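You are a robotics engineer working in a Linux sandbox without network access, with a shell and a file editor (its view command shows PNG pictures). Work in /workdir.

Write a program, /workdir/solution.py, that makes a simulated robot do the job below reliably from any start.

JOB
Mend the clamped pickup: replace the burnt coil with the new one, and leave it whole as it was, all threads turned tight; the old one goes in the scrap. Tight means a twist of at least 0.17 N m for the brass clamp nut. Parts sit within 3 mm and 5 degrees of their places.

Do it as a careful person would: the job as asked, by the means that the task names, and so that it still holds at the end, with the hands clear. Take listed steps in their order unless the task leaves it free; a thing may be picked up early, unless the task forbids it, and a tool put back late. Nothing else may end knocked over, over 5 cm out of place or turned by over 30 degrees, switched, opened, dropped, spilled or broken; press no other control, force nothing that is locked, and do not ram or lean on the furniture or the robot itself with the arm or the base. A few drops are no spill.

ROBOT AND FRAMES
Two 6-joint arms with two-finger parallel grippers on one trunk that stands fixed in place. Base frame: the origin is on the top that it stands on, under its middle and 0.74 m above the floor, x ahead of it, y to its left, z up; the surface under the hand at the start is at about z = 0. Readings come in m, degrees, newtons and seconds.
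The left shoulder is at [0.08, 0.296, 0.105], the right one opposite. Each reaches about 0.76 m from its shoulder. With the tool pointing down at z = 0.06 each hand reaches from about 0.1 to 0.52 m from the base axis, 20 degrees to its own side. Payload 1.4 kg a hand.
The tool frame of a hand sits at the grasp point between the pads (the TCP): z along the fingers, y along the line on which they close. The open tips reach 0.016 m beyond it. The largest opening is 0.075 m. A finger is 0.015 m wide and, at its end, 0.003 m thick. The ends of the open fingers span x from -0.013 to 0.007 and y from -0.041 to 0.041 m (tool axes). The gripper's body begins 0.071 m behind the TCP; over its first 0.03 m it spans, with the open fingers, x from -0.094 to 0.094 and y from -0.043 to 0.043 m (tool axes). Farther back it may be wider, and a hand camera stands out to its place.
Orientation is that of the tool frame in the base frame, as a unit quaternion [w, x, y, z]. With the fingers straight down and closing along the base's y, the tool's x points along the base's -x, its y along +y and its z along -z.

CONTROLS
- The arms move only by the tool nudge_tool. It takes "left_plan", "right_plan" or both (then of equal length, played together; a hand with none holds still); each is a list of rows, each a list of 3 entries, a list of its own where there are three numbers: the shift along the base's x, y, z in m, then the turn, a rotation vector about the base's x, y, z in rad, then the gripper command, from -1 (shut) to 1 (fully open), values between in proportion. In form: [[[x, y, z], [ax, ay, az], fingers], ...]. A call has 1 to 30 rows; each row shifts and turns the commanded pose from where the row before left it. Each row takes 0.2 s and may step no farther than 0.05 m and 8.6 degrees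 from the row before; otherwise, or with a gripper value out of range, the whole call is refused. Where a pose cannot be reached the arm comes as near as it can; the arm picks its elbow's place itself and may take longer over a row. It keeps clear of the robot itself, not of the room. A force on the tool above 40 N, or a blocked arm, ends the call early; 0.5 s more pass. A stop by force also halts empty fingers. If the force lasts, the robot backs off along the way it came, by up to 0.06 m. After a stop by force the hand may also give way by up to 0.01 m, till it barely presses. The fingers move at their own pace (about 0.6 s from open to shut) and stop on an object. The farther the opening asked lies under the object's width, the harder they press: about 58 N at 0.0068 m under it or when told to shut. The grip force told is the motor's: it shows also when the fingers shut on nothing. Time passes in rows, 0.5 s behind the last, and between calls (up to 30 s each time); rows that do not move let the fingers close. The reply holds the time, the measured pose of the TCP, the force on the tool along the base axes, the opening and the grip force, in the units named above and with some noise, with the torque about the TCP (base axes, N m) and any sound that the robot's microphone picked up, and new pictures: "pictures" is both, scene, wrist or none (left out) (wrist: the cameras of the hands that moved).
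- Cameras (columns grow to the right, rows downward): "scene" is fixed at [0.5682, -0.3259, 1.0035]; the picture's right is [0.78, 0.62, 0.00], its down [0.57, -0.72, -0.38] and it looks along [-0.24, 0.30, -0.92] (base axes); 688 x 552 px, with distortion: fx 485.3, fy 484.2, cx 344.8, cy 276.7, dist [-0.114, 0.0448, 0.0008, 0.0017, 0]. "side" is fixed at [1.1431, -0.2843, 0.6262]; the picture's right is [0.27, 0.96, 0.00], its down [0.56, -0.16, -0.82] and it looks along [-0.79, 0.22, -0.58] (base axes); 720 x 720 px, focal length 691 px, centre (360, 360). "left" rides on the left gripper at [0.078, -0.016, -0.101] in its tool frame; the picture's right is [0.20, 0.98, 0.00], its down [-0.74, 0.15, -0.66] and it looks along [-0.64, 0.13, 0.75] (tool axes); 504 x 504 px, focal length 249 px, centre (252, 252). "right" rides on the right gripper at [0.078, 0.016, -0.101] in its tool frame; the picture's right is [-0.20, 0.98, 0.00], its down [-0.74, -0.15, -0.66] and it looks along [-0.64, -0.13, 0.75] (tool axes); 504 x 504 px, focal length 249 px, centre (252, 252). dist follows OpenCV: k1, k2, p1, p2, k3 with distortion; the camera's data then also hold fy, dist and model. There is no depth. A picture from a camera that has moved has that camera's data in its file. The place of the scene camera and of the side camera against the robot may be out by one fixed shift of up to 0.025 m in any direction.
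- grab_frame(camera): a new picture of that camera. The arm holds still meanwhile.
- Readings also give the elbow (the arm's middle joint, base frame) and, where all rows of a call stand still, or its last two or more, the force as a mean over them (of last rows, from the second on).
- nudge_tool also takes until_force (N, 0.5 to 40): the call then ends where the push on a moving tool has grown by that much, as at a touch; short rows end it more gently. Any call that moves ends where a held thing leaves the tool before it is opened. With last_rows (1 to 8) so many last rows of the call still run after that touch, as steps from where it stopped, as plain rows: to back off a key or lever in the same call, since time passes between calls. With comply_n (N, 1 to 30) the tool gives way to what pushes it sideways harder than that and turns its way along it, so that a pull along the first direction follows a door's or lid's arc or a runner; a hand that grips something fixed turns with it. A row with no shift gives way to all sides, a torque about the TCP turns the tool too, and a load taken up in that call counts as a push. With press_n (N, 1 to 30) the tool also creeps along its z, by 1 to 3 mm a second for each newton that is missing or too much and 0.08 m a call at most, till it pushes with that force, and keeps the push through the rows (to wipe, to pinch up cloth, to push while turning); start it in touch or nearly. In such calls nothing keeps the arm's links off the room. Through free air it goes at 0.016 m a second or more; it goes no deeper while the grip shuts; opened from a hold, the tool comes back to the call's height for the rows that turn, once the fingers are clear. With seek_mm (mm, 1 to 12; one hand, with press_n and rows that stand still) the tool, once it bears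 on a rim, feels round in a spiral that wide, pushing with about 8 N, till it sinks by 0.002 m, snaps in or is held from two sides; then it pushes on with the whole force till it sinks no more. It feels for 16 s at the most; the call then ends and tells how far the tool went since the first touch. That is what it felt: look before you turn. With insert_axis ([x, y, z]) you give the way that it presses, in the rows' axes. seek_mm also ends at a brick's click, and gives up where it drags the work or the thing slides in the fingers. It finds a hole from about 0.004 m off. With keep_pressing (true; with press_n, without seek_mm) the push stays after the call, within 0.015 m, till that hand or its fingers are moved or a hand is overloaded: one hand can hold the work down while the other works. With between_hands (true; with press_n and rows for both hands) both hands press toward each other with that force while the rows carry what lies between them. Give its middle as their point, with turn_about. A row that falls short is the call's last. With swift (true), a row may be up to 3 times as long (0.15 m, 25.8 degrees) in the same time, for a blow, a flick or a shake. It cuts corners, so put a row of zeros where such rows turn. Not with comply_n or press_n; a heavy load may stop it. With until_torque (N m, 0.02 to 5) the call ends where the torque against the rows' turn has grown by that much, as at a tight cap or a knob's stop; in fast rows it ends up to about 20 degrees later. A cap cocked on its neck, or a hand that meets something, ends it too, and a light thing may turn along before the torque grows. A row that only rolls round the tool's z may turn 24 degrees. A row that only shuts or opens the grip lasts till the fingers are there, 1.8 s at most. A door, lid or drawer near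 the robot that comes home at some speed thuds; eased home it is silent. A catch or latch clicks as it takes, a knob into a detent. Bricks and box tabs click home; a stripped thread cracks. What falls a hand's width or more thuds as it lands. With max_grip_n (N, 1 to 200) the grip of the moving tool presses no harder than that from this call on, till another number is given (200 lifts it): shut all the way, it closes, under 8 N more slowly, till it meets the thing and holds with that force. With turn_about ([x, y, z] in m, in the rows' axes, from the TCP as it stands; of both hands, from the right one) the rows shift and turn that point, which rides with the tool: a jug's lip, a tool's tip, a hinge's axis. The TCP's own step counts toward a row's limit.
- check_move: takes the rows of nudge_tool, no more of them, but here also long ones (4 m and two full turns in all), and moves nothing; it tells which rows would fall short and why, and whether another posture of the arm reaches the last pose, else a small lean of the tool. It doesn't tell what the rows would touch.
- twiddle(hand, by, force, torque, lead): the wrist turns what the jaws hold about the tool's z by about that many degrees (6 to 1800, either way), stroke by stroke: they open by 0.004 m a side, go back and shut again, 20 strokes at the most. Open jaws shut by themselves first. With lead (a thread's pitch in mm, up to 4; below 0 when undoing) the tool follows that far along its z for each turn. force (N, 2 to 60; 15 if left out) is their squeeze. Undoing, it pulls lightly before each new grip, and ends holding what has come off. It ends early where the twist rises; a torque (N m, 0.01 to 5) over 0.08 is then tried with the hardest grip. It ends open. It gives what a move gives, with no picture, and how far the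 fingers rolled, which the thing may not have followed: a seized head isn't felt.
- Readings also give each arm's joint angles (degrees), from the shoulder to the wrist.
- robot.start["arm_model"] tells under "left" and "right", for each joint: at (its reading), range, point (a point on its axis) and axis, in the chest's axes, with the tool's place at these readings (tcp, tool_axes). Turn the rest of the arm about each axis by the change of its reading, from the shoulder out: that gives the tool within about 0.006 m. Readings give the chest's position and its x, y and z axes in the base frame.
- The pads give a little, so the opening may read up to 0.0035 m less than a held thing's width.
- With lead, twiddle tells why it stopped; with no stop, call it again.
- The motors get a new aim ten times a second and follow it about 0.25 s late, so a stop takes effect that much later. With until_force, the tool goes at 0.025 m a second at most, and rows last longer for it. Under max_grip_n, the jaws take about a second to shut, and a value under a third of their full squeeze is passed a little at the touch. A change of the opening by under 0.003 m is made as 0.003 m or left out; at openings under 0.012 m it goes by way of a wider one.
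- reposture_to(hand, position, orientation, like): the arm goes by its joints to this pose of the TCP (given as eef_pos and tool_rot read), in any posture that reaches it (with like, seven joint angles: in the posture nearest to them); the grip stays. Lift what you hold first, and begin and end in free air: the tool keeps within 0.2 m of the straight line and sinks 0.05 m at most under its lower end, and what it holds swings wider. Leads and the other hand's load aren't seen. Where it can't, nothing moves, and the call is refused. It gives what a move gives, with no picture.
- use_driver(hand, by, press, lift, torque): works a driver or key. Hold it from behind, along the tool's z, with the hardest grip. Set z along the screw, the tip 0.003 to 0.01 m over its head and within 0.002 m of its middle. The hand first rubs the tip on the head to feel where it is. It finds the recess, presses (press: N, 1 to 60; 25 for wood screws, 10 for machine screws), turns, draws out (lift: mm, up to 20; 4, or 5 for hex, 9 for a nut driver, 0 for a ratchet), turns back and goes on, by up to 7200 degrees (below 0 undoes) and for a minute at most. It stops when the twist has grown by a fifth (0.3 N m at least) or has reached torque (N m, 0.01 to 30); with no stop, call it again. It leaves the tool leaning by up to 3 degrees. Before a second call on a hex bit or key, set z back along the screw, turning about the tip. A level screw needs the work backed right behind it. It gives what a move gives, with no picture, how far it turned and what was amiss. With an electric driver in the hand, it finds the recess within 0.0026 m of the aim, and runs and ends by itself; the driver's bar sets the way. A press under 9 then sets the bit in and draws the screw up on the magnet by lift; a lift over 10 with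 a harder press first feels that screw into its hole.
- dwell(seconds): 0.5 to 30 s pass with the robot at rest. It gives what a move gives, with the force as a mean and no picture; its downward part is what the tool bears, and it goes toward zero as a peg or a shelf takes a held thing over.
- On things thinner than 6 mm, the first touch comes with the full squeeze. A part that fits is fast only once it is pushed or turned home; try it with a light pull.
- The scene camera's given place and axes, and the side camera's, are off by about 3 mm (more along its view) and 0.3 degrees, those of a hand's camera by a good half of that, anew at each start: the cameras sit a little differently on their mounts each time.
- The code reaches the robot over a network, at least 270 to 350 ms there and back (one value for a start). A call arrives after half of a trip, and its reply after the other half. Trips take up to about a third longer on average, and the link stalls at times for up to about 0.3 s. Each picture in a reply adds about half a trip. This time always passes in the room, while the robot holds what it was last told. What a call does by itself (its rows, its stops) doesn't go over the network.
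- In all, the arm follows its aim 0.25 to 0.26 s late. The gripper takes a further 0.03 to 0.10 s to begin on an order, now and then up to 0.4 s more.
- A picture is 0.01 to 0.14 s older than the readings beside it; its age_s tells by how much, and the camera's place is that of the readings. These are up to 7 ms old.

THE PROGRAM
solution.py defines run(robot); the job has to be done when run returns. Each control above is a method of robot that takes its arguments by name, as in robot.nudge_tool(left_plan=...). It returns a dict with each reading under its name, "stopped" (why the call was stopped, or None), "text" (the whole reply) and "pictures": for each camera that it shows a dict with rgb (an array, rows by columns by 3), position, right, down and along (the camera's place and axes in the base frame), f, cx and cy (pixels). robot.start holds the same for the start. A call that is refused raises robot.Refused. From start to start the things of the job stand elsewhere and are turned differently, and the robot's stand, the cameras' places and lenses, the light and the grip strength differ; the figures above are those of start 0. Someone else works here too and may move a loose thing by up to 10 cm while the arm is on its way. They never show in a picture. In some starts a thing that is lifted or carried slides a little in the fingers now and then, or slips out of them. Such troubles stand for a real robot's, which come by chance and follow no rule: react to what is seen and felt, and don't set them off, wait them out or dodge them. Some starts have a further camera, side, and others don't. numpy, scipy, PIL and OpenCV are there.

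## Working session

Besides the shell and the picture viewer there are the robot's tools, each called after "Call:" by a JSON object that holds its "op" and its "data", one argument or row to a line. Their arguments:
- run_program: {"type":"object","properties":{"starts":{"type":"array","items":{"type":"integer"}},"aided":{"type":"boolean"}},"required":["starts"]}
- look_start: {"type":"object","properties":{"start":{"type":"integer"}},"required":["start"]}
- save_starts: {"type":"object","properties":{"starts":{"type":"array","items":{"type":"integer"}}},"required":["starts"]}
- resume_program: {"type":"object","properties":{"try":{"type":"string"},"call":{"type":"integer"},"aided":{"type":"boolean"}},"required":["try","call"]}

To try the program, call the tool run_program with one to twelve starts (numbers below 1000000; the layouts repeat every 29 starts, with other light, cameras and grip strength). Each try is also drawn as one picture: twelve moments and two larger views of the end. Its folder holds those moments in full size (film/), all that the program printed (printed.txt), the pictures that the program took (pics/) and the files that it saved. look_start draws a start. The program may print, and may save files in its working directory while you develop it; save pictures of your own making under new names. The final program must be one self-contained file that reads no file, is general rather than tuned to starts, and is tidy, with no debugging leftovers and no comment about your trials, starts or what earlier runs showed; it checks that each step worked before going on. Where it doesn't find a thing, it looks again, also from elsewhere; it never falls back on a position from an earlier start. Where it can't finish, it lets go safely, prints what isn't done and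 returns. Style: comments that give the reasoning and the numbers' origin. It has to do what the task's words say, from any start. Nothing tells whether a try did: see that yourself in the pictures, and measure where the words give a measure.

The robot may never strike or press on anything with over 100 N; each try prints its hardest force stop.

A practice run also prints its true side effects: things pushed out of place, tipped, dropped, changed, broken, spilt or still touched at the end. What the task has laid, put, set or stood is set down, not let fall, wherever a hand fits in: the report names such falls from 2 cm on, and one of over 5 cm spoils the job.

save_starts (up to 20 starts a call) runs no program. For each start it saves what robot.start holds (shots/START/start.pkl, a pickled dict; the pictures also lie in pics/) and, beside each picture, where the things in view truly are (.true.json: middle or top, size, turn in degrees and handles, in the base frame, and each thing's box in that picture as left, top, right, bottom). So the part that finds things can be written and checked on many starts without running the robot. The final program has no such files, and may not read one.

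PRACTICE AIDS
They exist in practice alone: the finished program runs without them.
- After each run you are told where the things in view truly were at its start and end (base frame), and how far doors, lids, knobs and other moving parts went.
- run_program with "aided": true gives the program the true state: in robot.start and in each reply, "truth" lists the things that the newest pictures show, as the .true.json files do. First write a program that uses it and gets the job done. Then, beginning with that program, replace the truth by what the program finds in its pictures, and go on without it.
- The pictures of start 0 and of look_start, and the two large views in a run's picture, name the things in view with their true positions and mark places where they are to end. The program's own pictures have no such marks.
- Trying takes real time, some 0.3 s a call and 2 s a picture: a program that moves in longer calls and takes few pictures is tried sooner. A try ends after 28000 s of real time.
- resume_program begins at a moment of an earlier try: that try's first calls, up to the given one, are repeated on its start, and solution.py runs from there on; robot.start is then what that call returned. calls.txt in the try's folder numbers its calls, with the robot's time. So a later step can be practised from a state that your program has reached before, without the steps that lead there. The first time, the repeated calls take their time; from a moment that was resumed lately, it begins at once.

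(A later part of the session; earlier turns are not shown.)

```bash
cd /workdir && sed -n 420,740p src/f_job.py
```

```text
        rows, _ = arm.rows_to([frame(shift) @ arm.pose], arm.read_pose, 0.003)
        arm.play([arm.row()] * 6 + rows, press_n=4)
        arm.move(lifted(arm.pose, 0.05))
        arm.open(part.width + PLAY)
        part.pose = frame(shift) @ part.pose

    def take(self, arm, thing):
        self.clasp(arm, thing)
        arm.held, arm.grasp = thing, inv(thing.grip)
        thing.astray, thing.leads = False, 0
        self.lift(arm)

    def lift(self, arm):
        """Draw the held thing straight up, slowly for as long as it is on the pins or studs."""
        thing, start = arm.held, arm.pose
        place = self.fitted.pop(thing, None)
        stuck = arm.move(lifted(start, thing.entry + 0.004), stride=0.005, bound=True)
        view = arm.look()
        self.see_held(arm, view)
        if place is not None:
            standing = self.jig.pose
            if stuck or not self.see(arm, view, self.jig, near=True) or tilt_of(self.jig.pose) > 2:
                arm.move(start, stride=0.005)  # the jig may have come along: set it back
                arm.open(thing.width + PLAY)
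                self.jig.pose, self.fitted[thing] = standing, place
                raise Mishap(f"the {thing.name} did not come off")

    def touch_down(self, arm, goal, snag=0.0, force=6):
        """Lower the tool onto `goal`, or till it bears there or `snag` over it.

        The joints' friction can feign a touch, so a stop anywhere else is passed with more force.
        """
        for more in (0, 3, 6):
            arm.move(lifted(goal, -0.003), stride=0.003, until_force=force + more)
            left = arm.pose[2, 3] - goal[2, 3]
            if left < 0.003 or abs(left - snag) < 0.002:
                break

    def let_go(self, arm, rise=0.04):
        thing = arm.held
        thing.pose = arm.pose @ arm.grasp
        arm.open(thing.width + PLAY)
        back = arm.pose @ level(z=-rise / 2)
        arm.move(back, lifted(back, rise / 2), stride=0.015)

    def pick_place(self, arm, taker, tools):
        """A free place close by for the held thing, and if it can be, where the `taker` reaches it with an upright hand.

        The arm has to have room for the tool poses, which are given in the place's frame.
        """
        thing, shoulder = arm.held, taker.pivots[0, :2]
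        away = (arm.pose @ arm.grasp)[:2, 3] - shoulder
        near = shoulder + away * min(1, EASY_REACH / norm(away))
        places = self.free_places(thing, near, yaw_of(thing.pose), 0.1 * (len(tools) > 1))[:1800]
        if thing.round:
            places = [turned(place, yaw) for place in places[:300] for yaw in (0, -60, 60)]
        index = None
        if places:
            places, points = np.array(places), hand_points(thing.width + PLAY)
            handy = [taker.solve(places @ grip_pose(0.002, yaw), 12)[1] for yaw in (0, 180)]
            costs = np.arange(len(places)) / 100 + 100 * ~(handy[0] | handy[1])
            for goals in (places @ tool for tool in tools):
                room = self.headroom(np.array([moved(goal, points[points[:, 2] < -0.02]) for goal in goals]), thing).min(axis=1)
                costs += np.where(arm.solve(goals)[1], 50 * (room < 0.004), np.inf)
            index = self.choose(arm, places @ tools[0], costs, onward=[inv(tools[0]) @ tool for tool in tools[1:]])
        if index is None:
            raise Mishap(f"there is no room for the {thing.name}")
        return places[index]

    def park(self, arm, taker, later=()):
        """Set the held thing down, where the hand has room for the `later` poses too.

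        One that is held on its side is leaned well past its balance, so that it comes to lie flat.
        """
        thing, lie = arm.held, np.eye(4)
        if thing.sideways:
            lie = frame((0, thing.height / 2, 0), rotation([np.radians(50), 0, 0])) @ level(y=thing.width / 2)
        place = self.pick_place(arm, taker, [lie @ inv(arm.grasp), *later])
        arm.travel(lifted(place, 0.025) @ lie @ inv(arm.grasp), TRAVEL)
        self.see_held(arm, arm.look())
        self.touch_down(arm, place @ lie @ inv(arm.grasp))
        self.let_go(arm, 0.07 if thing.sideways else 0.04)
        if thing.sideways:
            thing.lie(thing.shapes[0])
            thing.pose, thing.astray = place, True
        elif not self.see(arm, arm.look(), thing, near=True):
            thing.pose = None

    def turn_over(self, arm):
        """Right the held, overturned cover by two quarter turns, standing it on its end in between.

        Close over the bench, the gripper's body allows a slant of 40 degrees.
        """
        cover, yaw = arm.held, 180 * (arm.grasp[0, 0] > 0)
        flat, tall = cover.height / 2, cover.length / 2
        turns = [((flat, -40), (tall, 50)), ((tall, -50), (flat, 40))]
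        self.park(arm, arm, [grip_pose(height, yaw, pitch) for turn in turns for height, pitch in turn])
        if cover.pose is None:
            raise Mishap("the cover is not where it was put")
        place, pitch = levelled(cover.pose), 0

        def swing(height, start, end):
            if arm.move(*(place @ grip_pose(height, yaw, angle) for angle in np.linspace(start, end, 13))):
                raise Mishap("the hand was stopped while turning the cover")

        self.lose(cover)  # however this ends, it has to be looked at afresh
        for (start, first), (end, last) in turns:
            swing(tall, pitch, first)
            arm.settle(place @ grip_pose(start, yaw, first), 0.001)
            if abs(arm.shut(GRIP) - cover.width) > 0.004:
                raise Mishap("the fingers missed the cover")
            swing(tall + 0.015, first, last)
            arm.settle(place @ grip_pose(end + 0.008, yaw, last), 0.001)
            self.touch_down(arm, place @ grip_pose(end, yaw, last))
            arm.open(cover.width + PLAY)
            pitch = last
        arm.move(lifted(arm.pose, 0.05))
        cover.lie(COVER)
        cover.pose = place

    def gets_at(self, arm, thing):
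        if self.best_grip(arm, thing, check=False) is None:
            return False
        self.make_way(arm)
        return self.best_grip(arm, thing) is not None

    def fetch(self, arm, thing):
        """Get a loose thing upright into an upright hand. One that lies far off or the wrong way up takes several grips."""
        for _ in range(6):
            thing.leads += 1
            if thing.pose is None:
                self.find(thing)
            # The other arm helps where the thing lies close to its base, or nearer to it and cannot be taken upright.
            grip = self.best_grip(arm, thing, check=False)
            roomy = norm(thing.pose[:2, 3] - self.other(arm).pivots[0, :2]) > ELBOW_ROOM + 0.05
            first = arm if roomy and grip is not None and is_square(grip) else self.nearer_arm(thing)
            helper = next((one for one in (first, self.other(first)) if self.gets_at(one, thing)), None)
            if helper is None:
                break
            self.take(helper, thing)
            if helper is arm and thing.upright and is_square(thing.grip):
                return
            if helper is arm and thing.shape is OVERTURNED_COVER:
                self.turn_over(arm)
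            else:
                self.park(helper, arm)
        thing.pose = None
        raise Mishap(f"the {thing.name} is out of reach")

    # ------------------------------------------------------------ the jig

    def overlook(self, roll=0):
        """A picture of the whole jig from the working hand, with the wrist rolled about so far."""
        self.make_way(self.arm)
        goals = [self.jig.pose @ grip_pose(0.11, yaw) for yaw in range(0, 360, 30)]
        index = self.choose(self.arm, goals, abs(self.arm.solve(goals)[0][:, 5] - roll) / 30)
        if index is None:
            raise Mishap("the jig is out of reach")
        self.arm.travel(goals[index], TRAVEL)
        return self.arm.look()

    def survey(self):
        """Find the jig, and learn the nearer arm's errors from pictures of it in the poses it will work in."""
        if self.surveyed:
            return
        if self.jig.pose is None:
            self.find(self.jig)
        from_afar = self.jig.pose
        arm = self.arm = self.nearer_arm(self.jig)
        arm.calibrated = False
        for near in (False, True):
            view = self.overlook()
            if not self.see(arm, view, self.jig, near):
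                self.jig.pose = None
                raise Mishap("the jig is not where it seemed to be")
            sightings = [(arm.read_pose, arm.angles, inv(arm.pose) @ self.jig.pose)]
            self.jig.pose = arm.calibrate(sightings)
        pictures = [(view, sightings[0])]
        for nut in self.nuts:
            low, high = self.roll_range(nut)
            for yaw in (low, (low + high) / 2, high):
                arm.travel(self.over_nut(nut, yaw, 0.022), 0.09)
                view = arm.look()
                if self.see(arm, view, self.jig, near=False):
                    sightings.append((arm.read_pose, arm.angles, inv(arm.pose) @ self.jig.pose))
                    pictures.append((view, sightings[-1]))
                    self.jig.pose = arm.calibrate(sightings)
        if len(sightings) < 3:
            raise Mishap("the jig shows too poorly")
        self.surveyed = arm.calibrated = True
        for view, (read_pose, angles, _) in pictures:
            view.pose = arm.corrected(read_pose, angles, arm.offsets) @ arm.mount
        self.bench_views = [view for view, _ in pictures]
        self.relocate(self.jig, self.jig.pose)
        shift = self.jig.pose[:3, 3] - from_afar[:3, 3]
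        if norm(shift) < 0.035:
            self.scene_shift += shift

    def over_nut(self, nut, yaw, rise):
        """The tool's pose for holding a nut that is `rise` over its seat."""
        return frame(moved(self.jig.pose, nut.seat[:3, 3])) @ lifted(nut_grip(nut, yaw), rise)

    def free_headings(self, nut, place):
        """The widest run of tool headings over a nut that the arm's joints, base and mast allow."""
        arm = self.arm
        away = (place - arm.pivots[0]) * [1, 1, 0]
        yaws = np.degrees(np.arctan2(away[1], away[0])) + steps(110, 10)
        nearer = frame(-0.005 * (away / norm(away) + UP))  # the command may have to lead the hand by so much
        goals = np.array([nearer @ self.over_nut(nut, yaw, 0) for yaw in yaws])
        good = arm.solve(goals, 10)[1]
        if good.any() and not arm.is_clear(*goals[good]):
            blocked = [reached and not arm.is_clear(goal) for goal, reached in zip(goals, good)]
            good &= np.convolve(blocked, np.ones(3), "same") == 0  # stay a step off where it is blocked
        runs = [run for run in np.split(np.arange(len(yaws)), np.flatnonzero(np.diff(good)) + 1) if good[run[0]]]
        return yaws[max(runs, key=len, default=[])]

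    def roll_range(self, nut):
        """The first and last heading of a stroke. Close to the arm's base, a hand that leans outward rolls farther."""
        place = moved(self.jig.pose, nut.seat[:3, 3])
        if nut not in self.roll_ranges or norm(place - self.roll_ranges[nut][0]) > 0.004:
            runs = {}
            for nut.slant in (0, 10, 15, 20):
                runs[nut.slant] = self.free_headings(nut, place)
                if len(runs[nut.slant]) > 8:
                    break
            nut.slant, yaws = max(runs.items(), key=lambda entry: len(entry[1]))
            self.note("say", "roll", {slant: len(run) for slant, run in runs.items()})
            if len(yaws) < 3:
                raise Mishap("there is no room to turn a nut")
            self.roll_ranges[nut] = place, yaws[0], yaws[-1]
        return self.roll_ranges[nut][1:]

    def rise_of(self, nut):
        return self.fitted[nut][2, 3] - nut.seat[2, 3]

    def sweep(self, nut, start, end, lead=0.0, step=8.0, **options):
        """Roll about the nut's axis, following its thread if `lead` is given; returns whether it was cut short."""
        yaws = np.linspace(start, end, 2 + int(abs(end - start) / step))
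        rise = self.rise_of(nut)
        return self.arm.move(*(self.over_nut(nut, yaw, rise + lead * (yaw - start) / 360) for yaw in yaws[1:]), **options)

    def straddle(self, nut, end):
        """Bring the open fingers down beside a nut at one end of the roll range, which is returned."""
        arm = self.arm
        self.make_way(arm)
        arm.opening = nut.width + PLAY
        for _ in range(4):
            before, yaws = self.jig.pose, self.roll_range(nut)
            arm.travel(self.over_nut(nut, yaws[end], 0.025), 0.09)
            self.see_fitted(arm.look(), nut)
            if abs(moved(self.jig.pose, nut.seat[:3, 3]) - moved(before, nut.seat[:3, 3])).max() < 0.008:
                arm.settle(self.over_nut(nut, yaws[end], self.rise_of(nut)), 0.002)
                return yaws
        raise Mishap("the jig does not hold still in the pictures")

    def grip_nut(self, nut, yaw, force):
        self.arm.settle(self.over_nut(nut, yaw, self.rise_of(nut)), 0.001)
        if abs(self.arm.shut(force) - 0.023) > 0.003:  # 22.3 mm over its flats, 24 mm over its corners
            raise Mishap("the fingers missed the nut")

    def unscrew(self, nut):
        """Turn a nut left till it is free, and hold it.

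        The turns are counted, with one to spare. Pictures give its rise only to within about
        2 mm, but they tell if the fingers have been slipping.
        """
        turns, free = self.turns, THREAD_LENGTH / PITCH
        turns[nut] = min(turns[nut], free - 0.5)
        low, high = self.straddle(nut, 0)
        for _ in range(100):
            self.see_fitted(self.arm.look(), nut)
            turns[nut] = min(turns[nut], self.rise_of(nut) / PITCH + 4)
            self.grip_nut(nut, low, GRIP if turns[nut] > 1 else FULL_GRIP)
            if turns[nut] >= free + 1:
                self.arm.held, self.arm.grasp = nut, inv(nut_grip(nut))
                return
            if self.sweep(nut, low, high, PITCH * (turns[nut] < free - 0.5), bound=True):
                raise Mishap("the nut does not turn")
            turns[nut] += (high - low) / 360
            self.arm.open(nut.width + PLAY)
            if self.sweep(nut, high, low):
                raise Mishap("the hand was stopped over the nut")
        raise Mishap("the nut does not come off")

    def run_down(self, nut):
        """Turn a nut right till it is about a turn short of the bar; pressed at one end alone, the bar would tip."""
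        turns, jams = self.turns, 0
        low, high = self.straddle(nut, 1)
        for _ in range(100):
            self.see_fitted(self.arm.look(), nut)
            # The thread may catch late, and then the picture knows better than the count.
            turns[nut] = max(turns[nut], self.rise_of(nut) / PITCH - 1)
            self.note("say", "rise", self.rise_of(nut) * 1000, turns[nut])
            if turns[nut] < 1.1:
                return
            end = max(low, high - 360 * (turns[nut] - 1))
            self.grip_nut(nut, high, GRIP)
            if self.sweep(nut, high, end, PITCH, bound=True, until_torque=0.2):
                end, jams = self.heading(low), jams + 1
                if turns[nut] < 2.5:
                    turns[nut] = 1
            turns[nut] -= (high - end) / 360
            self.arm.open(nut.width + PLAY)
            if self.sweep(nut, end, high):
                raise Mishap("the hand was stopped over the nut")
            if jams > 4:
                break
        self.take_off(nut)  # a nut that binds is started afresh, not forced
        raise Mishap("the nut does not run down its thread")

    def heading(self, low):
        return low + (yaw_of(self.arm.pose @ DOWN) - low + 45) % 360 - 45

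    def draw_up(self, nut):
        """Give a nut up to a third of a turn; returns whether it got tight."""
        low, high = self.straddle(nut, 1)
        low = max(low, high - 112)
        self.note("say", "rise", self.rise_of(nut) * 1000)
        self.grip_nut(nut, high, FULL_GRIP)
        tight = False
        # The robot's stop on torque lets go of the twist, so the rest is wound up step by step and read.
```

```bash
cd /workdir && sed -n 740,1020p src/f_job.py; cat dev2.py; cat stub_resume.py stub_phantom.py stub_inject.py stub_full.py; cat traytest2.py
```

```text
        # The robot's stop on torque lets go of the twist, so the rest is wound up step by step and read.
        if self.sweep(nut, high, low, PITCH, 4, bound=True, until_torque=0.15):
            for yaw in np.arange(self.heading(low), low, -3):
                self.sweep(nut, yaw, yaw - 3, bound=True)
                tight = self.arm.reading("wrist_torque")[2] > TIGHT - 0.05 and self.twist() > TIGHT
                if tight:
                    break
        self.arm.open(nut.width + PLAY)
        self.arm.move(lifted(self.arm.pose, 0.025))
        return tight

    def tighten(self):
        """Draw the nuts up in turn, till one after the other has been found tight."""
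        found_tight = 0
        for visit in range(50):
            found_tight = found_tight + 1 if self.draw_up(self.nuts[visit % 2]) else 0
            if found_tight == 3:
                break
        if found_tight < 3 or max(map(self.rise_of, self.nuts)) > 4 * PITCH:
            raise Mishap("the nuts are not tight on the bar")

    def twist(self):
        """The torque against a right-hand turn, as the mean of a few noisy readings."""
        torques = []
        for _ in range(3):
            self.arm.play([self.arm.row()])
            torques.append(self.arm.reading("wrist_torque")[2])
        return np.mean(torques)

    def take_off(self, part):
        if part not in self.fitted:  # it was dropped, and has only to be out of the way
            if part.pose is None:
                self.find(part)
            if not self.jig.lies_under(part.pose, 0.02):
                return
            self.fetch(self.arm, part)
        elif part.round:
            self.unscrew(part)
            self.lift(self.arm)
        else:
            self.take(self.arm, part)
        self.park(self.arm, self.arm)

    def line_up(self, part, seat, height, within):
        """Hold the part `height` over its seat, judged by pictures that show both it and the jig."""
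        arm = self.arm
        for _ in range(6):
            arm.settle(self.jig.pose @ lifted(seat, height) @ inv(arm.grasp), within / 2)
            error = self.misplacement(part, seat)
            if np.hypot(*error[:2]) + abs(error[5]) * (part.length - part.width) / 2 < within:
                break

    def misplacement(self, part, seat):
        view = self.arm.look()
        self.see_held(self.arm, view)
        self.see_jig(view)
        self.note("error", untwist(inv(self.jig.pose @ seat) @ part.pose))
        return untwist(inv(self.jig.pose @ seat) @ part.pose)

    def bring_over(self, part):
        """Carry the held part over its place on the jig, and return that place."""
        arm = self.arm
        yaws = range(0, 360, 15) if part.round else (0, 180)
        seats = [turned(lifted(part.seat, THREAD_LENGTH * part.round), yaw) for yaw in yaws]
        for _ in range(4):
            goals = [self.jig.pose @ lifted(seat, STUD_TOP + 0.012 - seat[2, 3]) @ inv(arm.grasp) for seat in seats]
            if part.round:  # with the jig lying across the picture, all of it shows
                low, high = self.roll_range(part)
                costs = [abs((inv(self.jig.pose) @ goal)[0, 0]) + 2 * ((yaw_of(goal @ DOWN) - low) % 360 > high - low)
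                         for goal in goals]
            else:
                costs = np.multiply(yaws, part is not self.coil)
            index = self.choose(arm, goals, costs)
            if index is None:
                raise Mishap(f"the {part.name} cannot be held over the jig")
            arm.travel(goals[index], TRAVEL)
            if norm(self.misplacement(part, seats[index])[:2]) < 0.01:
                return seats[index]
        raise Mishap("the jig does not hold still in the pictures")

    def slip_on(self, part, seat):
        """Lower the held part onto its seat. After a miss, aim a little to each side in turn."""
        arm = self.arm
        entry = part.entry - THREAD_LENGTH * part.round
        aims = 0.0008 * np.array([(0, 0)] * 3 + [(1, 0), (-1, 0), (0, 1), (0, -1), (2, 0), (-2, 0), (0, 2), (0, -2)])
        error = np.zeros(2)
        for misses, aim in enumerate(aims):
            self.line_up(part, seat @ level(*error + aim), entry + 0.0045, 0.001 if part is self.cover else 0.0006)
            height = (inv(self.jig.pose @ seat) @ part.pose)[2, 3]
            self.touch_down(arm, lifted(arm.pose, -height), entry, 6 + 0.4 * misses)
            height = self.misplacement(part, seat)[2]
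            if height < 0.003:
                return
            # Pictures err mostly along the line of sight. A part that has missed stands at a known height, which tells how far.
            if abs(height - entry) < 0.0025:
                sight = moved(inv(part.pose) @ arm.pose, arm.mount[:3, 3])
                error = sight[:2] / sight[2] * (height - entry)
            arm.move(lifted(arm.pose, entry + 0.0045 - height), stride=0.005)
        raise Mishap(f"the {part.name} does not go on")

    def sits(self, part):
        """Whether a picture shows the part on its seat; a nut may be anywhere on its thread."""
        place = self.see_fitted(self.arm.look(), part)
        if place is None:
            return False
        x, y, z = place[:3, 3] - part.seat[:3, 3]
        askew = 0 if part.round else max(abs(wrapped(yaw_of(place), 180)), tilt_of(place))
        return np.hypot(x, y) < 0.0027 and z < 0.0027 + THREAD_LENGTH * part.round and askew < 4

    def put_on(self, part):
        if part not in self.fitted:
            self.fetch(self.arm, part)
            seat = self.bring_over(part)
            self.slip_on(part, seat)
            self.let_go(self.arm, 0.02)
            self.fitted[part] = seat
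            if part.round:
                self.turns[part] = THREAD_LENGTH / PITCH
            if not self.sits(part):
                self.lose(part)
                raise Mishap(f"the {part.name} does not sit right")
        if part.round:
            self.run_down(part)

    # ------------------------------------------------------------ the scrap tray

    def into_tray(self, arm, tray):
        """The tool pose that holds the burnt coil lowest in a tray at that pose.

        A far tray is reached only with the hand slanted outward, over the near rim.
        """
        away = tray[:2, 3] - arm.pivots[0, :2]
        bearing = np.degrees(np.arctan2(away[1], away[0])) - yaw_of(tray)
        hand, inside = hand_points(self.burnt.width + PLAY), TRAY[0].size / 2 - 0.003
        shifts = grid(steps(0.05, 0.006), steps(0.03, 0.006), 0).reshape(-1, 1, 3)
        goals, costs = [], []
        for slant, roll in grid(np.arange(0, 81, 10), steps(120, 15)).reshape(-1, 2):
            tool = frame(axes=Rotation.from_euler("ZYZ", [bearing, -slant, roll], degrees=True).as_matrix()) @ DOWN
            tool = frame(-(tool @ arm.grasp)[:3, 3]) @ tool
            coil, points = moved(tool @ arm.grasp, self.burnt.corners()) + shifts, moved(tool, hand) + shifts
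            spare = (inside - abs(coil[..., :2])).min(axis=(1, 2))
            beneath = np.where((inside - abs(points[..., :2])).min(axis=2) > 0.008, TRAY_FLOOR, TRAY_RIM + 0.003)
            heights = np.maximum(TRAY_FLOOR - coil[..., 2].min(), (beneath - points[..., 2]).max(axis=1))
            for index in np.flatnonzero(spare > 0.003):
                goals.append(tray @ frame(shifts[index, 0] + UP * heights[index]) @ tool)
                costs.append(heights[index] / 0.01 + slant / 40 + 0.015 / spare[index])
        index = self.choose(arm, goals, np.array(costs))
        if index is None:
            self.tray.pose = None
            raise Mishap("the scrap tray is out of reach")
        return goals[index]

    def scrap(self):
        """Lay the burnt coil in the tray, and see that it is there."""
        coil, tray = self.burnt, self.tray
        if tray.pose is None:
            self.find(tray)
        if coil.pose is None:
            self.find(coil)
        if tray.lies_under(coil.pose, -coil.width / 2):
            return
        arm = self.nearer_arm(tray)
        self.fetch(arm, coil)
        for look in range(5):
            # The fixed cameras may put the tray beyond reach, so the first look is from 4 cm nearer.
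            away = np.r_[tray.pose[:2, 3] - arm.pivots[0, :2], 0]
            before = tray.pose if look else frame(-0.04 * away / norm(away)) @ tray.pose
            goal = self.into_tray(arm, before)
            arm.travel(*arm.drawn_in([lifted(goal, 0.04 if look else 0.07)]), TRAVEL)
            view = arm.look()
            self.see_held(arm, view)
            if not self.see(arm, view, tray, near=look > 0):
                tray.pose = None
                raise Mishap("the scrap tray is not where it was")
            if look and norm(tray.pose[:3, 3] - before[:3, 3]) < 0.008:
                break
        goal = tray.pose @ inv(before) @ goal
        above, goal = arm.drawn_in([lifted(goal, 0.025), goal])
        arm.settle(above, 0.002)
        self.touch_down(arm, goal, force=9)  # friction shows more in a long arm
        self.let_go(arm, 0.07)
        view = arm.look()
        self.see(arm, view, tray, near=True)
        floor = moved(tray.pose, grid(steps(0.066, 0.003), steps(0.046, 0.003), 0.012).reshape(-1, 3))
        area = np.nansum(view.share(scorched, floor)) * 0.003 ** 2
        self.note("say", "area", area / (coil.length * coil.width))
        if area < 0.3 * coil.length * coil.width:
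            coil.pose = None
            raise Mishap("the burnt coil is not in the scrap tray")

    # ------------------------------------------------------------ the whole job

    def clear_hands(self):
        """Let go of what is not being carried, and rise straight up."""
        for arm in self.arms:
            if not arm.held and arm.opening == 0:
                arm.open(max(arm.reading("gripper_width"), NUT[0].size[0]) + PLAY)
            pose = arm.pose
            if pose[2, 3] < TRAVEL - 0.01:
                arm.move(*arm.drawn_in([lifted(pose, TRAVEL - pose[2, 3])]), stride=0.01)

    def trace(self, part):
        """Look on and around the jig for a part that went astray. Even on its seat it counts as loose."""
        for roll in (0, -90, 90):  # the fingers hide a part of each picture
            view = self.overlook(roll)
            self.see_jig(view)
            part.pose = self.jig.pose @ lifted(part.seat, THREAD_LENGTH * (part in self.nuts))
            if self.see_fallen(self.arm, view, part):
                return
            part.pose = None

    def search(self, part):
        """Look afresh for a part that went astray.

        Either search can be fooled, and the same way each time, so they take turns at going first.
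        """
        part.pose = None
        if part.leads % 2:
            with suppress(Mishap):
                self.find(part)
        if part.pose is None:
            self.trace(part)

    def recover(self):
        """After a mishap: get the hands free and empty, and make sure of the jig and of what was dropped."""
        self.clear_hands()
        self.roll_ranges.clear()
        if self.jig.pose is None:
            self.surveyed = False
            self.find(self.jig)
        for arm in self.arms:
            if arm.held:
                self.park(arm, arm)
        self.survey()
        for part in self.parts:
            if part.astray and (part.pose is None or part.leads):
                self.search(part)

    def attempt(self, step, *parts):
        for earlier in range(TRIES):
            try:
                if earlier:
                    self.recover()
                return step(*parts)
            except (Mishap, self.robot.Refused) as mishap:
                self.note("say", "MISHAP", mishap)
                if earlier == TRIES - 1:
                    raise
                print(f"Trying again: {mishap}.")

    def steps(self):
        return [("finding the jig", self.survey),
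                *((f"taking off the {part.name}", self.take_off, part) for part in (*self.nuts, self.bar, self.cover, self.burnt)),
                *((f"fitting the {part.name}", self.put_on, part) for part in (self.coil, self.cover, self.bar, *self.nuts)),
                ("tightening the nuts", self.tighten), ("scrapping the burnt coil", self.scrap)]

    def withdraw(self):
        """Empty the hands gently and take them back to where they started."""
        for arm in self.arms:
            with suppress(Mishap, self.robot.Refused):
                self.clear_hands()
                if arm.held:
                    self.park(arm, arm)
            with suppress(Mishap, self.robot.Refused):
                if arm.held:  # there is no better place for it than straight below
                    self.touch_down(arm, lifted(arm.pose, -(arm.pose @ arm.grasp)[2, 3]))
                    self.let_go(arm)
                arm.go_home(TRAVEL + 0.02)


def run(robot):
    job = Job(robot)
    steps = job.steps()
    try:
        while steps:
            job.attempt(*steps[0][1:])
            steps.pop(0)
        print("The pickup is mended, and the burnt coil is in the scrap.")
    except Exception as trouble:  # whatever it was, the hands must not stay where they are
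        print(f"Stopped: {trouble}. Not done: {', '.join(step[0] for step in steps)}.")
    job.withdraw()
"""Development wrapper: logs, overlay pictures and state for resuming."""
import sys,glob,types,pickle,time,os
sys.path.insert(0,'/workdir')
core=types.ModuleType('core');sys.modules['core']=core
for f in sorted(glob.glob('/workdir/src/[a-z]_*.py')): exec(compile(open(f).read(),f,'exec'),core.__dict__)
from core import *
del run
np.set_printoptions(precision=1,suppress=True,linewidth=200)
def vec(M): return np.r_[M[:3,3]*1000,np.degrees(rotation_vector(M))]
LOG=None
def log(*a):
    global LOG
    if LOG is None: LOG=open('log.txt','w',buffering=1)
    print(*a,file=LOG)
class Spy:
    def __init__(s,robot,n=0): s.r=robot;s.start=robot.start;s.n=n;s.truth=[];s.k=0;s.cmd={h:np.array(robot.start[h+'_eef_pos']) for h in('left','right')} if robot.start else {}
    def __getattr__(s,name):
        if name=='Refused': return s.r.Refused
        def f(**k):
            r=getattr(s.r,name)(**k);s.n+=1;s.truth=r.get('truth',s.truth);fr=sys._getframe(1);who=[]
            while fr and len(who)<4:
                if fr.f_code.co_name not in('play','move'): who.append(fr.f_code.co_name)
                fr=fr.f_back
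            h=k.get('hand') or ('left' if 'left_plan' in k else 'right')
            if h+'_eef_pos' in r:
                if name=='nudge_tool': s.cmd[h]=s.cmd[h]+np.sum([x[0] for x in k[h+'_plan']],axis=0)
                if r['stopped'] or 'out of reach' in r['text']: s.cmd[h]=np.array(r[h+'_eef_pos'])
                extra=[x for x in r['text'].split('\n') if not x.startswith(('left_','right_','time_s','chest','left joints','right joints'))]
                log(f"[{s.n}] {'<'.join(who[:3])} t={r['time_s']} {h[0]} p={np.array(r[h+'_eef_pos'])*1000} F={r[h+'_contact_force']} M={r[h+'_wrist_torque']} w={r[h+'_gripper_width']} j7={r[h+'_joint angles'][6]} el={r[h+'_joint angles'][3]} E={np.array(r[h+'_elbow'])*1000} lead={(s.cmd[h]-r[h+'_eef_pos'])*1000}",*extra)
            elif name=='check_move' and 'short' in r['text']: log(f'[{s.n}] check',r['text'][:300])
            return r
        return f
def overlay(view,shape,M,z=2):
    im=cv2.resize(view.image.astype(np.uint8)[...,::-1],None,fx=z,fy=z,interpolation=cv2.INTER_CUBIC)
    P,_=outline_of(shape,M,view.pose[:3,3]);P=moved(M,P);ok=view.clear[view.cells(P)]>0
    for a in (view.pixels(P[ok])+.5)*z-.5: cv2.circle(im,tuple(np.round(a*16).astype(int).tolist()),14,(0,0,255),-1,cv2.LINE_AA,4)
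    return im[:760]
def note(job,kind,*a):
    spy=job.robot;os.makedirs('dbg',exist_ok=True)
    if kind=='error': log('      error',np.r_[a[0][:3]*1000,np.degrees(a[0][3:])])
    elif kind=='map':
        (m,b),away,used=a;im=np.zeros(m.shape+(3,),np.uint8);im[m]=(0,160,0);im[b]=(80,40,160);im[~away]//=2;im[used]=255
        cv2.imwrite(f'dbg/{spy.n:04d}_map.png',cv2.resize(im[::-1,::-1],None,fx=3,fy=3,interpolation=cv2.INTER_NEAREST))
    elif kind=='say': log('     ',*a)
    else:
        thing,view,pose,match=a
        log(f'   [{spy.n}] {kind} {thing.name}{"" if thing.upright else " SIDE" if thing.sideways else " OVER"} {match:.2f} at {pose[:3,3]*1000} yaw {yaw_of(pose):.1f} tilt {tilt_of(pose):.1f}'+(f' rel {vec(inv(job.jig.pose)@pose)}' if kind=='fitted' else ''))
        cv2.imwrite(f'dbg/{spy.n:04d}_{kind}_{thing.name.replace(" ","")}.jpg',overlay(view,job.jig_shape() if thing is job.jig else thing.shape,pose),[1,88])
Job.note=note
View.__getstate__=lambda s:{k:(v.astype(np.uint8) if k=='image' else v) for k,v in s.__dict__.items() if k not in('edge_maps','colours')}
def _set(s,d): s.__dict__.update(d);s.image=s.image.astype(np.float32)
View.__setstate__=_set
def save(job,tag=''):
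    spy=job.robot;job.robot=None
    for a in job.arms:a.robot=None
    pickle.dump(job,open(f'state_{spy.n}.pkl','wb'));log(f'=== state {spy.n} {tag}');job.robot=spy
    for a in job.arms:a.robot=spy
def load(robot,run,n):
    job=pickle.load(open(f'/workdir/runs/{run}/state_{n}.pkl','rb'));spy=job.robot=Spy(robot,n)
    for a in job.arms:a.robot=spy;a.limits[0,2]=LEAST_BEND;a.__dict__.setdefault("snags",[])
    job.__dict__.setdefault('cameras',['scene']);job.__dict__.setdefault('roll_ranges',{});job.__dict__.setdefault('turns',dict.fromkeys(job.nuts,0.0))
    for t,S in((job.jig,[JIG]),(job.tray,[TRAY]),(job.burnt,COILS),(job.coil,COILS),(job.cover,COVERS),(job.bar,BARS),(job.nuts[0],NUTS),(job.nuts[1],NUTS)):
        k=[x is t.shape for x in t.shapes].index(True) if hasattr(t,'shapes') else 0
        t.__dict__.setdefault('slant',0);t.__dict__.setdefault('leads',0);t.shapes=S;t.lie(S[k])
    return job
def tell(job,*names):
    for t in job.robot.truth:
        if any(n in t['name'] for n in names): log('      truth',t['name'],t.get('centre'),t['yaw'],t.get('tilt'),t.get('size'))
def full(robot,job=None,first=0,last=99):
    job=job or Job(Spy(robot))
    try:
        for k,(name,step,*parts) in enumerate(job.steps()):
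            if first<=k<=last: job.step=k;job.attempt(step,*parts);tell(job,'jig',*[p.name.split()[-1] for p in parts]);save(job,f'{k} {name}')
        print('done')
    except Exception as e:
        import traceback;log(traceback.format_exc());print('FAILED',name,repr(e))
    job.withdraw()
def inject(seed,p=0.4):
    """Practice only: let held parts fall at random moments."""
    rng=np.random.default_rng(seed);play=Arm.play;done=set()
    def f(arm,rows,**o):
        who=sys._getframe(2).f_code.co_name;job=f.job;key=(getattr(job,'step',0),)
        if arm.held and who=='cross' and key not in done and rng.random()<p:
            done.add(key);k=int(rng.integers(1,len(rows)+1));play(arm,rows[:k],**o);log(f'DROP {arm.held.name} from',(arm.pose@arm.grasp)[:3,3]*1000)
            arm.opening=arm.held.width+0.008;play(arm,[arm.row()]*3);arm.opening=0;name=arm.held.name.split()[-1]
            try: return play(arm,[arm.row()]*4)
            finally: arm.robot.grab_frame(camera='scene');tell(job,name,'jig')
        return play(arm,rows,**o)
    Arm.play=f;return f
import sys;sys.path.insert(0,'/workdir')
from dev2 import *
import json
def run(robot):
    s=os.getcwd().split('start')[-1];run,n,first,*last=json.load(open('/workdir/resume.json'))[s]
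    full(robot,load(robot,run,n),first,*last)
import sys;sys.path.insert(0,'/workdir')
from dev2 import *
def run(robot):
    """Practice only: the new coil is let fall once, and the search from over the jig is always fooled."""
    job=Job(Spy(robot));play=Arm.play;done=[]
    def f(arm,rows,**o):
        if arm.held is job.coil and sys._getframe(2).f_code.co_name=='cross' and not done:
            done.append(1);log('DROP');arm.opening=arm.held.width+0.008;play(arm,[arm.row()]*3);arm.opening=0
            return play(arm,[arm.row()]*4)
        return play(arm,rows,**o)
    Arm.play=f;trace=Job.trace
    def fooled(self,part):
        if part is not self.coil: return trace(self,part)
        self.see_jig(self.overlook());part.lie(part.shapes[1])
        part.pose=self.jig.pose@inv(level(0.203,0.214,0,-88.5))@twist(np.r_[0.1985,0.1549,0.0539,np.radians([41.4,3,1.7])]);log('PHANTOM')
    Job.trace=fooled
    full(robot,job)
import sys;sys.path.insert(0,'/workdir')
from dev2 import *
def run(robot):
    job=Job(Spy(robot));inject(int(os.getcwd().split('start')[-1]),0.8).job=job
    full(robot,job)
import sys;sys.path.insert(0,'/workdir')
from dev2 import *
def run(robot): full(robot)
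import sys;sys.path.insert(0,'/workdir')
from dev2 import *
tray=Thing("scrap tray",[TRAY],red_plastic)
def total(view,pair): return pair[0],pair[1]+0.25*colour_match(view,tray,pair[0])-0.05
for name,k,last,view,others,pose,logged in pickle.load(open('traycases.pkl','rb')):
    a=total(view,locate(view,TRAY,pose,spread(2.5,3,3,1.5),others))
    t0=time.time()
    outs=[total(view,locate(view,TRAY,frame(s*(view.pose-a[0])[:3,3]/norm((view.pose-a[0])[:3,3]))@levelled(a[0]),spread(6,4,3,2),others)) for s in (0.012,0.024)]
    b=max(outs,key=lambda p:p[1])
    print(name,k,'L' if last else ' ',f'{logged:.2f} {a[1]:.2f} c{colour_match(view,tray,a[0]):.2f}',a[0][:3,3]*1000,'|',*[f'{o[1]:.2f}' for o in outs],f'c{colour_match(view,tray,b[0]):.2f}',(b[0]-a[0])[:3,3]*1000,f'{time.time()-t0:.1f}s','<<<' if b[1]>a[1]+0.05 else '')
```

```bash
cd /workdir && cat elbows.py; cat ed.py; cat src/a_head.py src/c_things.py; cat build.py
```

```text
import sys,json,glob;sys.path.insert(0,'/workdir')
from dev2 import *
class R: start=None
def elbow(arm,a):
    P=np.eye(4)
    for axis,pivot,turn in list(zip(arm.axes,arm.pivots,np.radians(a-arm.rest)))[:2]:
        L=frame(axes=rotation(axis*turn));L[:3,3]=pivot-L[:3,:3]@pivot;P=P@L
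    return moved(P,arm.pivots[2])
seen={}
for d in sorted(glob.glob('runs/0[345]*_start*'))[::-1]:
    s=int(d.split('start')[1]);ns=sorted(int(f.split('_')[-1][:-4]) for f in glob.glob(d+'/state_*'))
    if s%29 in seen or len(ns)<3: continue
    try: job=load(R(),d.split('/')[1],ns[1])
    except Exception as e: continue
    arm=job.arm;E=[];J=[]
    for nut,(p,lo,hi) in job.roll_ranges.items():
        for rise in (0,0.025):
            a,_=arm.solve([job.over_nut(nut,y,rise) for y in np.linspace(lo,hi,9)]);E+=[elbow(arm,x) for x in a];J+=list(a[:,1])
    a,ok=arm.solve([job.jig.pose@grip_pose(0.11,y) for y in range(0,360,30)]);E2=np.array([elbow(arm,x) for x in a[ok]])
    if not E: continue
    E=np.array(E);seen[s%29]=1
    st=pickle.load(open(f'shots/{s%29}/start.pkl','rb'));pic=st['pictures']['scene'];v=View(pic,camera_pose(pic))
    pts=grid(np.arange(0.1,0.7,0.01),np.arange(0.3,0.95,0.005),0)[:,:,0];m=np.nan_to_num(v.share(mat,pts))
    m=cv2.erode(np.uint8(m),np.ones((3,3)));edge=pts[m>0][:,1].max() if m.any() else 0
    print('layout',s%29,arm.side,'jig',job.jig.pose[:2,3]*1000,'strokes: out %.0f back %.0f j2 %.0f'%(abs(E[:,1]).max()*1000,E[:,0].min()*1000,min(J)),'| overlook out %.0f back %.0f'%(abs(E2[:,1]).max()*1000,E2[:,0].min()*1000),'| mat to y=%.0f'%(edge*1000))
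class Ed:
    def __init__(s,p): s.p=p; s.s=open(p).read()
    def rep(s,a,b,n=1):
        assert s.s.count(a)==n,(s.s.count(a),a)
        s.s=s.s.replace(a,b)
    def between(s,start,end,new):
        assert s.s.count(start)==1,(s.s.count(start),start)
        i=s.s.index(start); j=s.s.index(end,i+1) if end else len(s.s)
        s.s=s.s[:i]+new+s.s[j:]
    def __enter__(s): return s
    def __exit__(s,t,v,tb):
        if t is None: open(s.p,'w').write(s.s)
"""Replace the burnt coil of the clamped pickup."""

import re
from contextlib import suppress
from functools import cached_property

import cv2
import numpy as np
from scipy.optimize import least_squares
from scipy.spatial.transform import Rotation


# ---------------------------------------------------------------- the things of the job
# Sizes are those of the parts as the hand cameras show them. Each shape has its origin
# under its middle and its length along x.

STUD_X, STUD_TOP = 0.062, 0.066
PIN_X, PIN_TOP = 0.025, 0.037
BOARD_TOP, TRAY_FLOOR, TRAY_RIM = 0.009, 0.004, 0.025
PITCH = 0.001  # rise of a nut in one turn
THREAD_LENGTH = 0.006  # a nut that has risen so far is free


# Colours are tests on View.colours, in which the mat is (0, 0, 1).
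def mat(red, blue, light):
    return (np.hypot(red, blue) < 0.075) & (light > 0.4) & (light < 1.6)


def board(red, blue, light):
    return (abs(red - 0.5) < 0.17) & (abs(blue - 0.08) < 0.06) & (light > 0.35)


def not_bench(red, blue, light):
    return ~mat(red, blue, light) & ~board(red, blue, light)


def orange(red, blue, light):
    return (red > np.where(light > 1.35, 0.27, 0.45)) & (blue < -0.04 - 0.12 * red) & (blue > -red)


def scorched(red, blue, light):
    return (abs(red + blue - 0.3) < 0.14) & (abs(red - blue - 0.43) < 0.28) & (light < 1.15)


def cream(red, blue, light):
    return (abs(red - 0.14) < 0.1) & (abs(blue + 0.06) < 0.17) & (light > 1.15)


def blue_paint(red, blue, light):
    return blue - red > 0.15


def brass(red, blue, light):
    return (blue < -0.25) & (red < -blue)


def red_plastic(red, blue, light):
    return (red > 0.68) & (abs(blue) < 0.13)


class Thing:
    """A thing of the job and what is believed about it.

    `shapes` are the ways it can lie, the upright one first. `seat` is its place in the jig's
    frame, and `entry` how far over that it first meets the pins, the coil or the studs.
    """

    def __init__(self, name, shapes, colour, seat=(0, 0, 0), entry=0.0):
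        self.name, self.shapes, self.colour = name, shapes, colour
        self.seat, self.entry = frame(seat), entry
        self.pose = None
        self.grip = None  # the tool's pose in its frame when it was last taken
        self.slant = 0  # how far the hand has to lean outward over its seat
        self.astray = False  # dropped, or not found where it was put, and not held since
        self.leads = 0  # how often a hand has set out for it since it was last held
        self.lie(shapes[0])

    def lie(self, shape):
        self.shape, self.upright = shape, shape is self.shapes[0]
        (self.length, self.width), self.height = shape[0].size, shape[0].top
        self.round, self.sideways = self.length == self.width, self.height > self.width

    def lies_under(self, pose, margin):
        x, y, _ = abs(moved(inv(self.pose), pose[:3, 3]))
        return x < self.length / 2 + margin and y < self.width / 2 + margin

    def corners(self):
        return grid([-self.length / 2, self.length / 2], [-self.width / 2, self.width / 2],
                    [0, self.height]).reshape(-1, 3)


def pole_marks(height):
    return [disc(0.0047, height, x=0.01 * (index - 2.5)) for index in range(6)]


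# The jig's sides mirror the mat, so only its top rim is of use.
JIG = [Block(0.1591, 0.0689, 0, 0, 0.018, fillet=0.001, edges="t"),
       *(disc(0.005, 0.018, STUD_TOP, x, "ts") for x in (-STUD_X, STUD_X))]
MAGNETS = [Block(0.0884, 0.0157, 0, 0.018, 0.025, y=y, edges="t") for y in (-0.0116, 0.0116)]
PINS = [disc(0.0033, 0.025, PIN_TOP, x, "ts") for x in (-PIN_X, PIN_X)]
COIL = [Block(0.080, 0.0304, 0.0152, 0, 0.0133), *pole_marks(0.0133)]
COVER = [Block(0.0882, 0.038, 0.0062, 0, 0.0178, fillet=0.0003), *pole_marks(0.0178)]
OVERTURNED_COVER = [COVER[0], Block(0.0822, 0.032, 0.0035, 0.0178, 0.0178, edges="t")]
BAR = [Block(0.148, 0.0218, 0.0053, 0.0006, 0.0105, fillet=0.0007),
       *(disc(0.0078, 0.0105, x=x) for x in (-STUD_X, STUD_X))]
NUT = [disc(0.0244, 0.0002, 0.0123, edges="tb", fillet=0.0006), disc(0.006, 0.0123)]
TRAY = [Block(0.150, 0.110, 0.012, 0, TRAY_RIM)]

# The ways a dropped part may come to lie. All but the cover are the same on both faces.
COILS = [COIL, on_side(COIL[0])]
COVERS = [COVER, on_side(COVER[0]), OVERTURNED_COVER]
BARS = [BAR, on_side(BAR[0])]
NUTS = [NUT, on_side(disc(0.0244, 0, 0.0123, edges="tbs"))]


import glob,re
text=''.join(open(f).read() for f in sorted(glob.glob('/workdir/src/[a-z]_*.py')))
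text=re.sub(r'    def note\(self, \*args\):\n        pass\n\n','',text)
text=re.sub(r'^ *self\.note\(.*\n','',text,flags=re.M)
assert 'note(' not in text
text=re.sub(r'\n{4,}','\n\n\n',text)
compile(text,'solution.py','exec')
open('/workdir/solution.py','w').write(text)
print(len(text.split('\n')),'lines; longest',max(map(len,text.split('\n'))))
```

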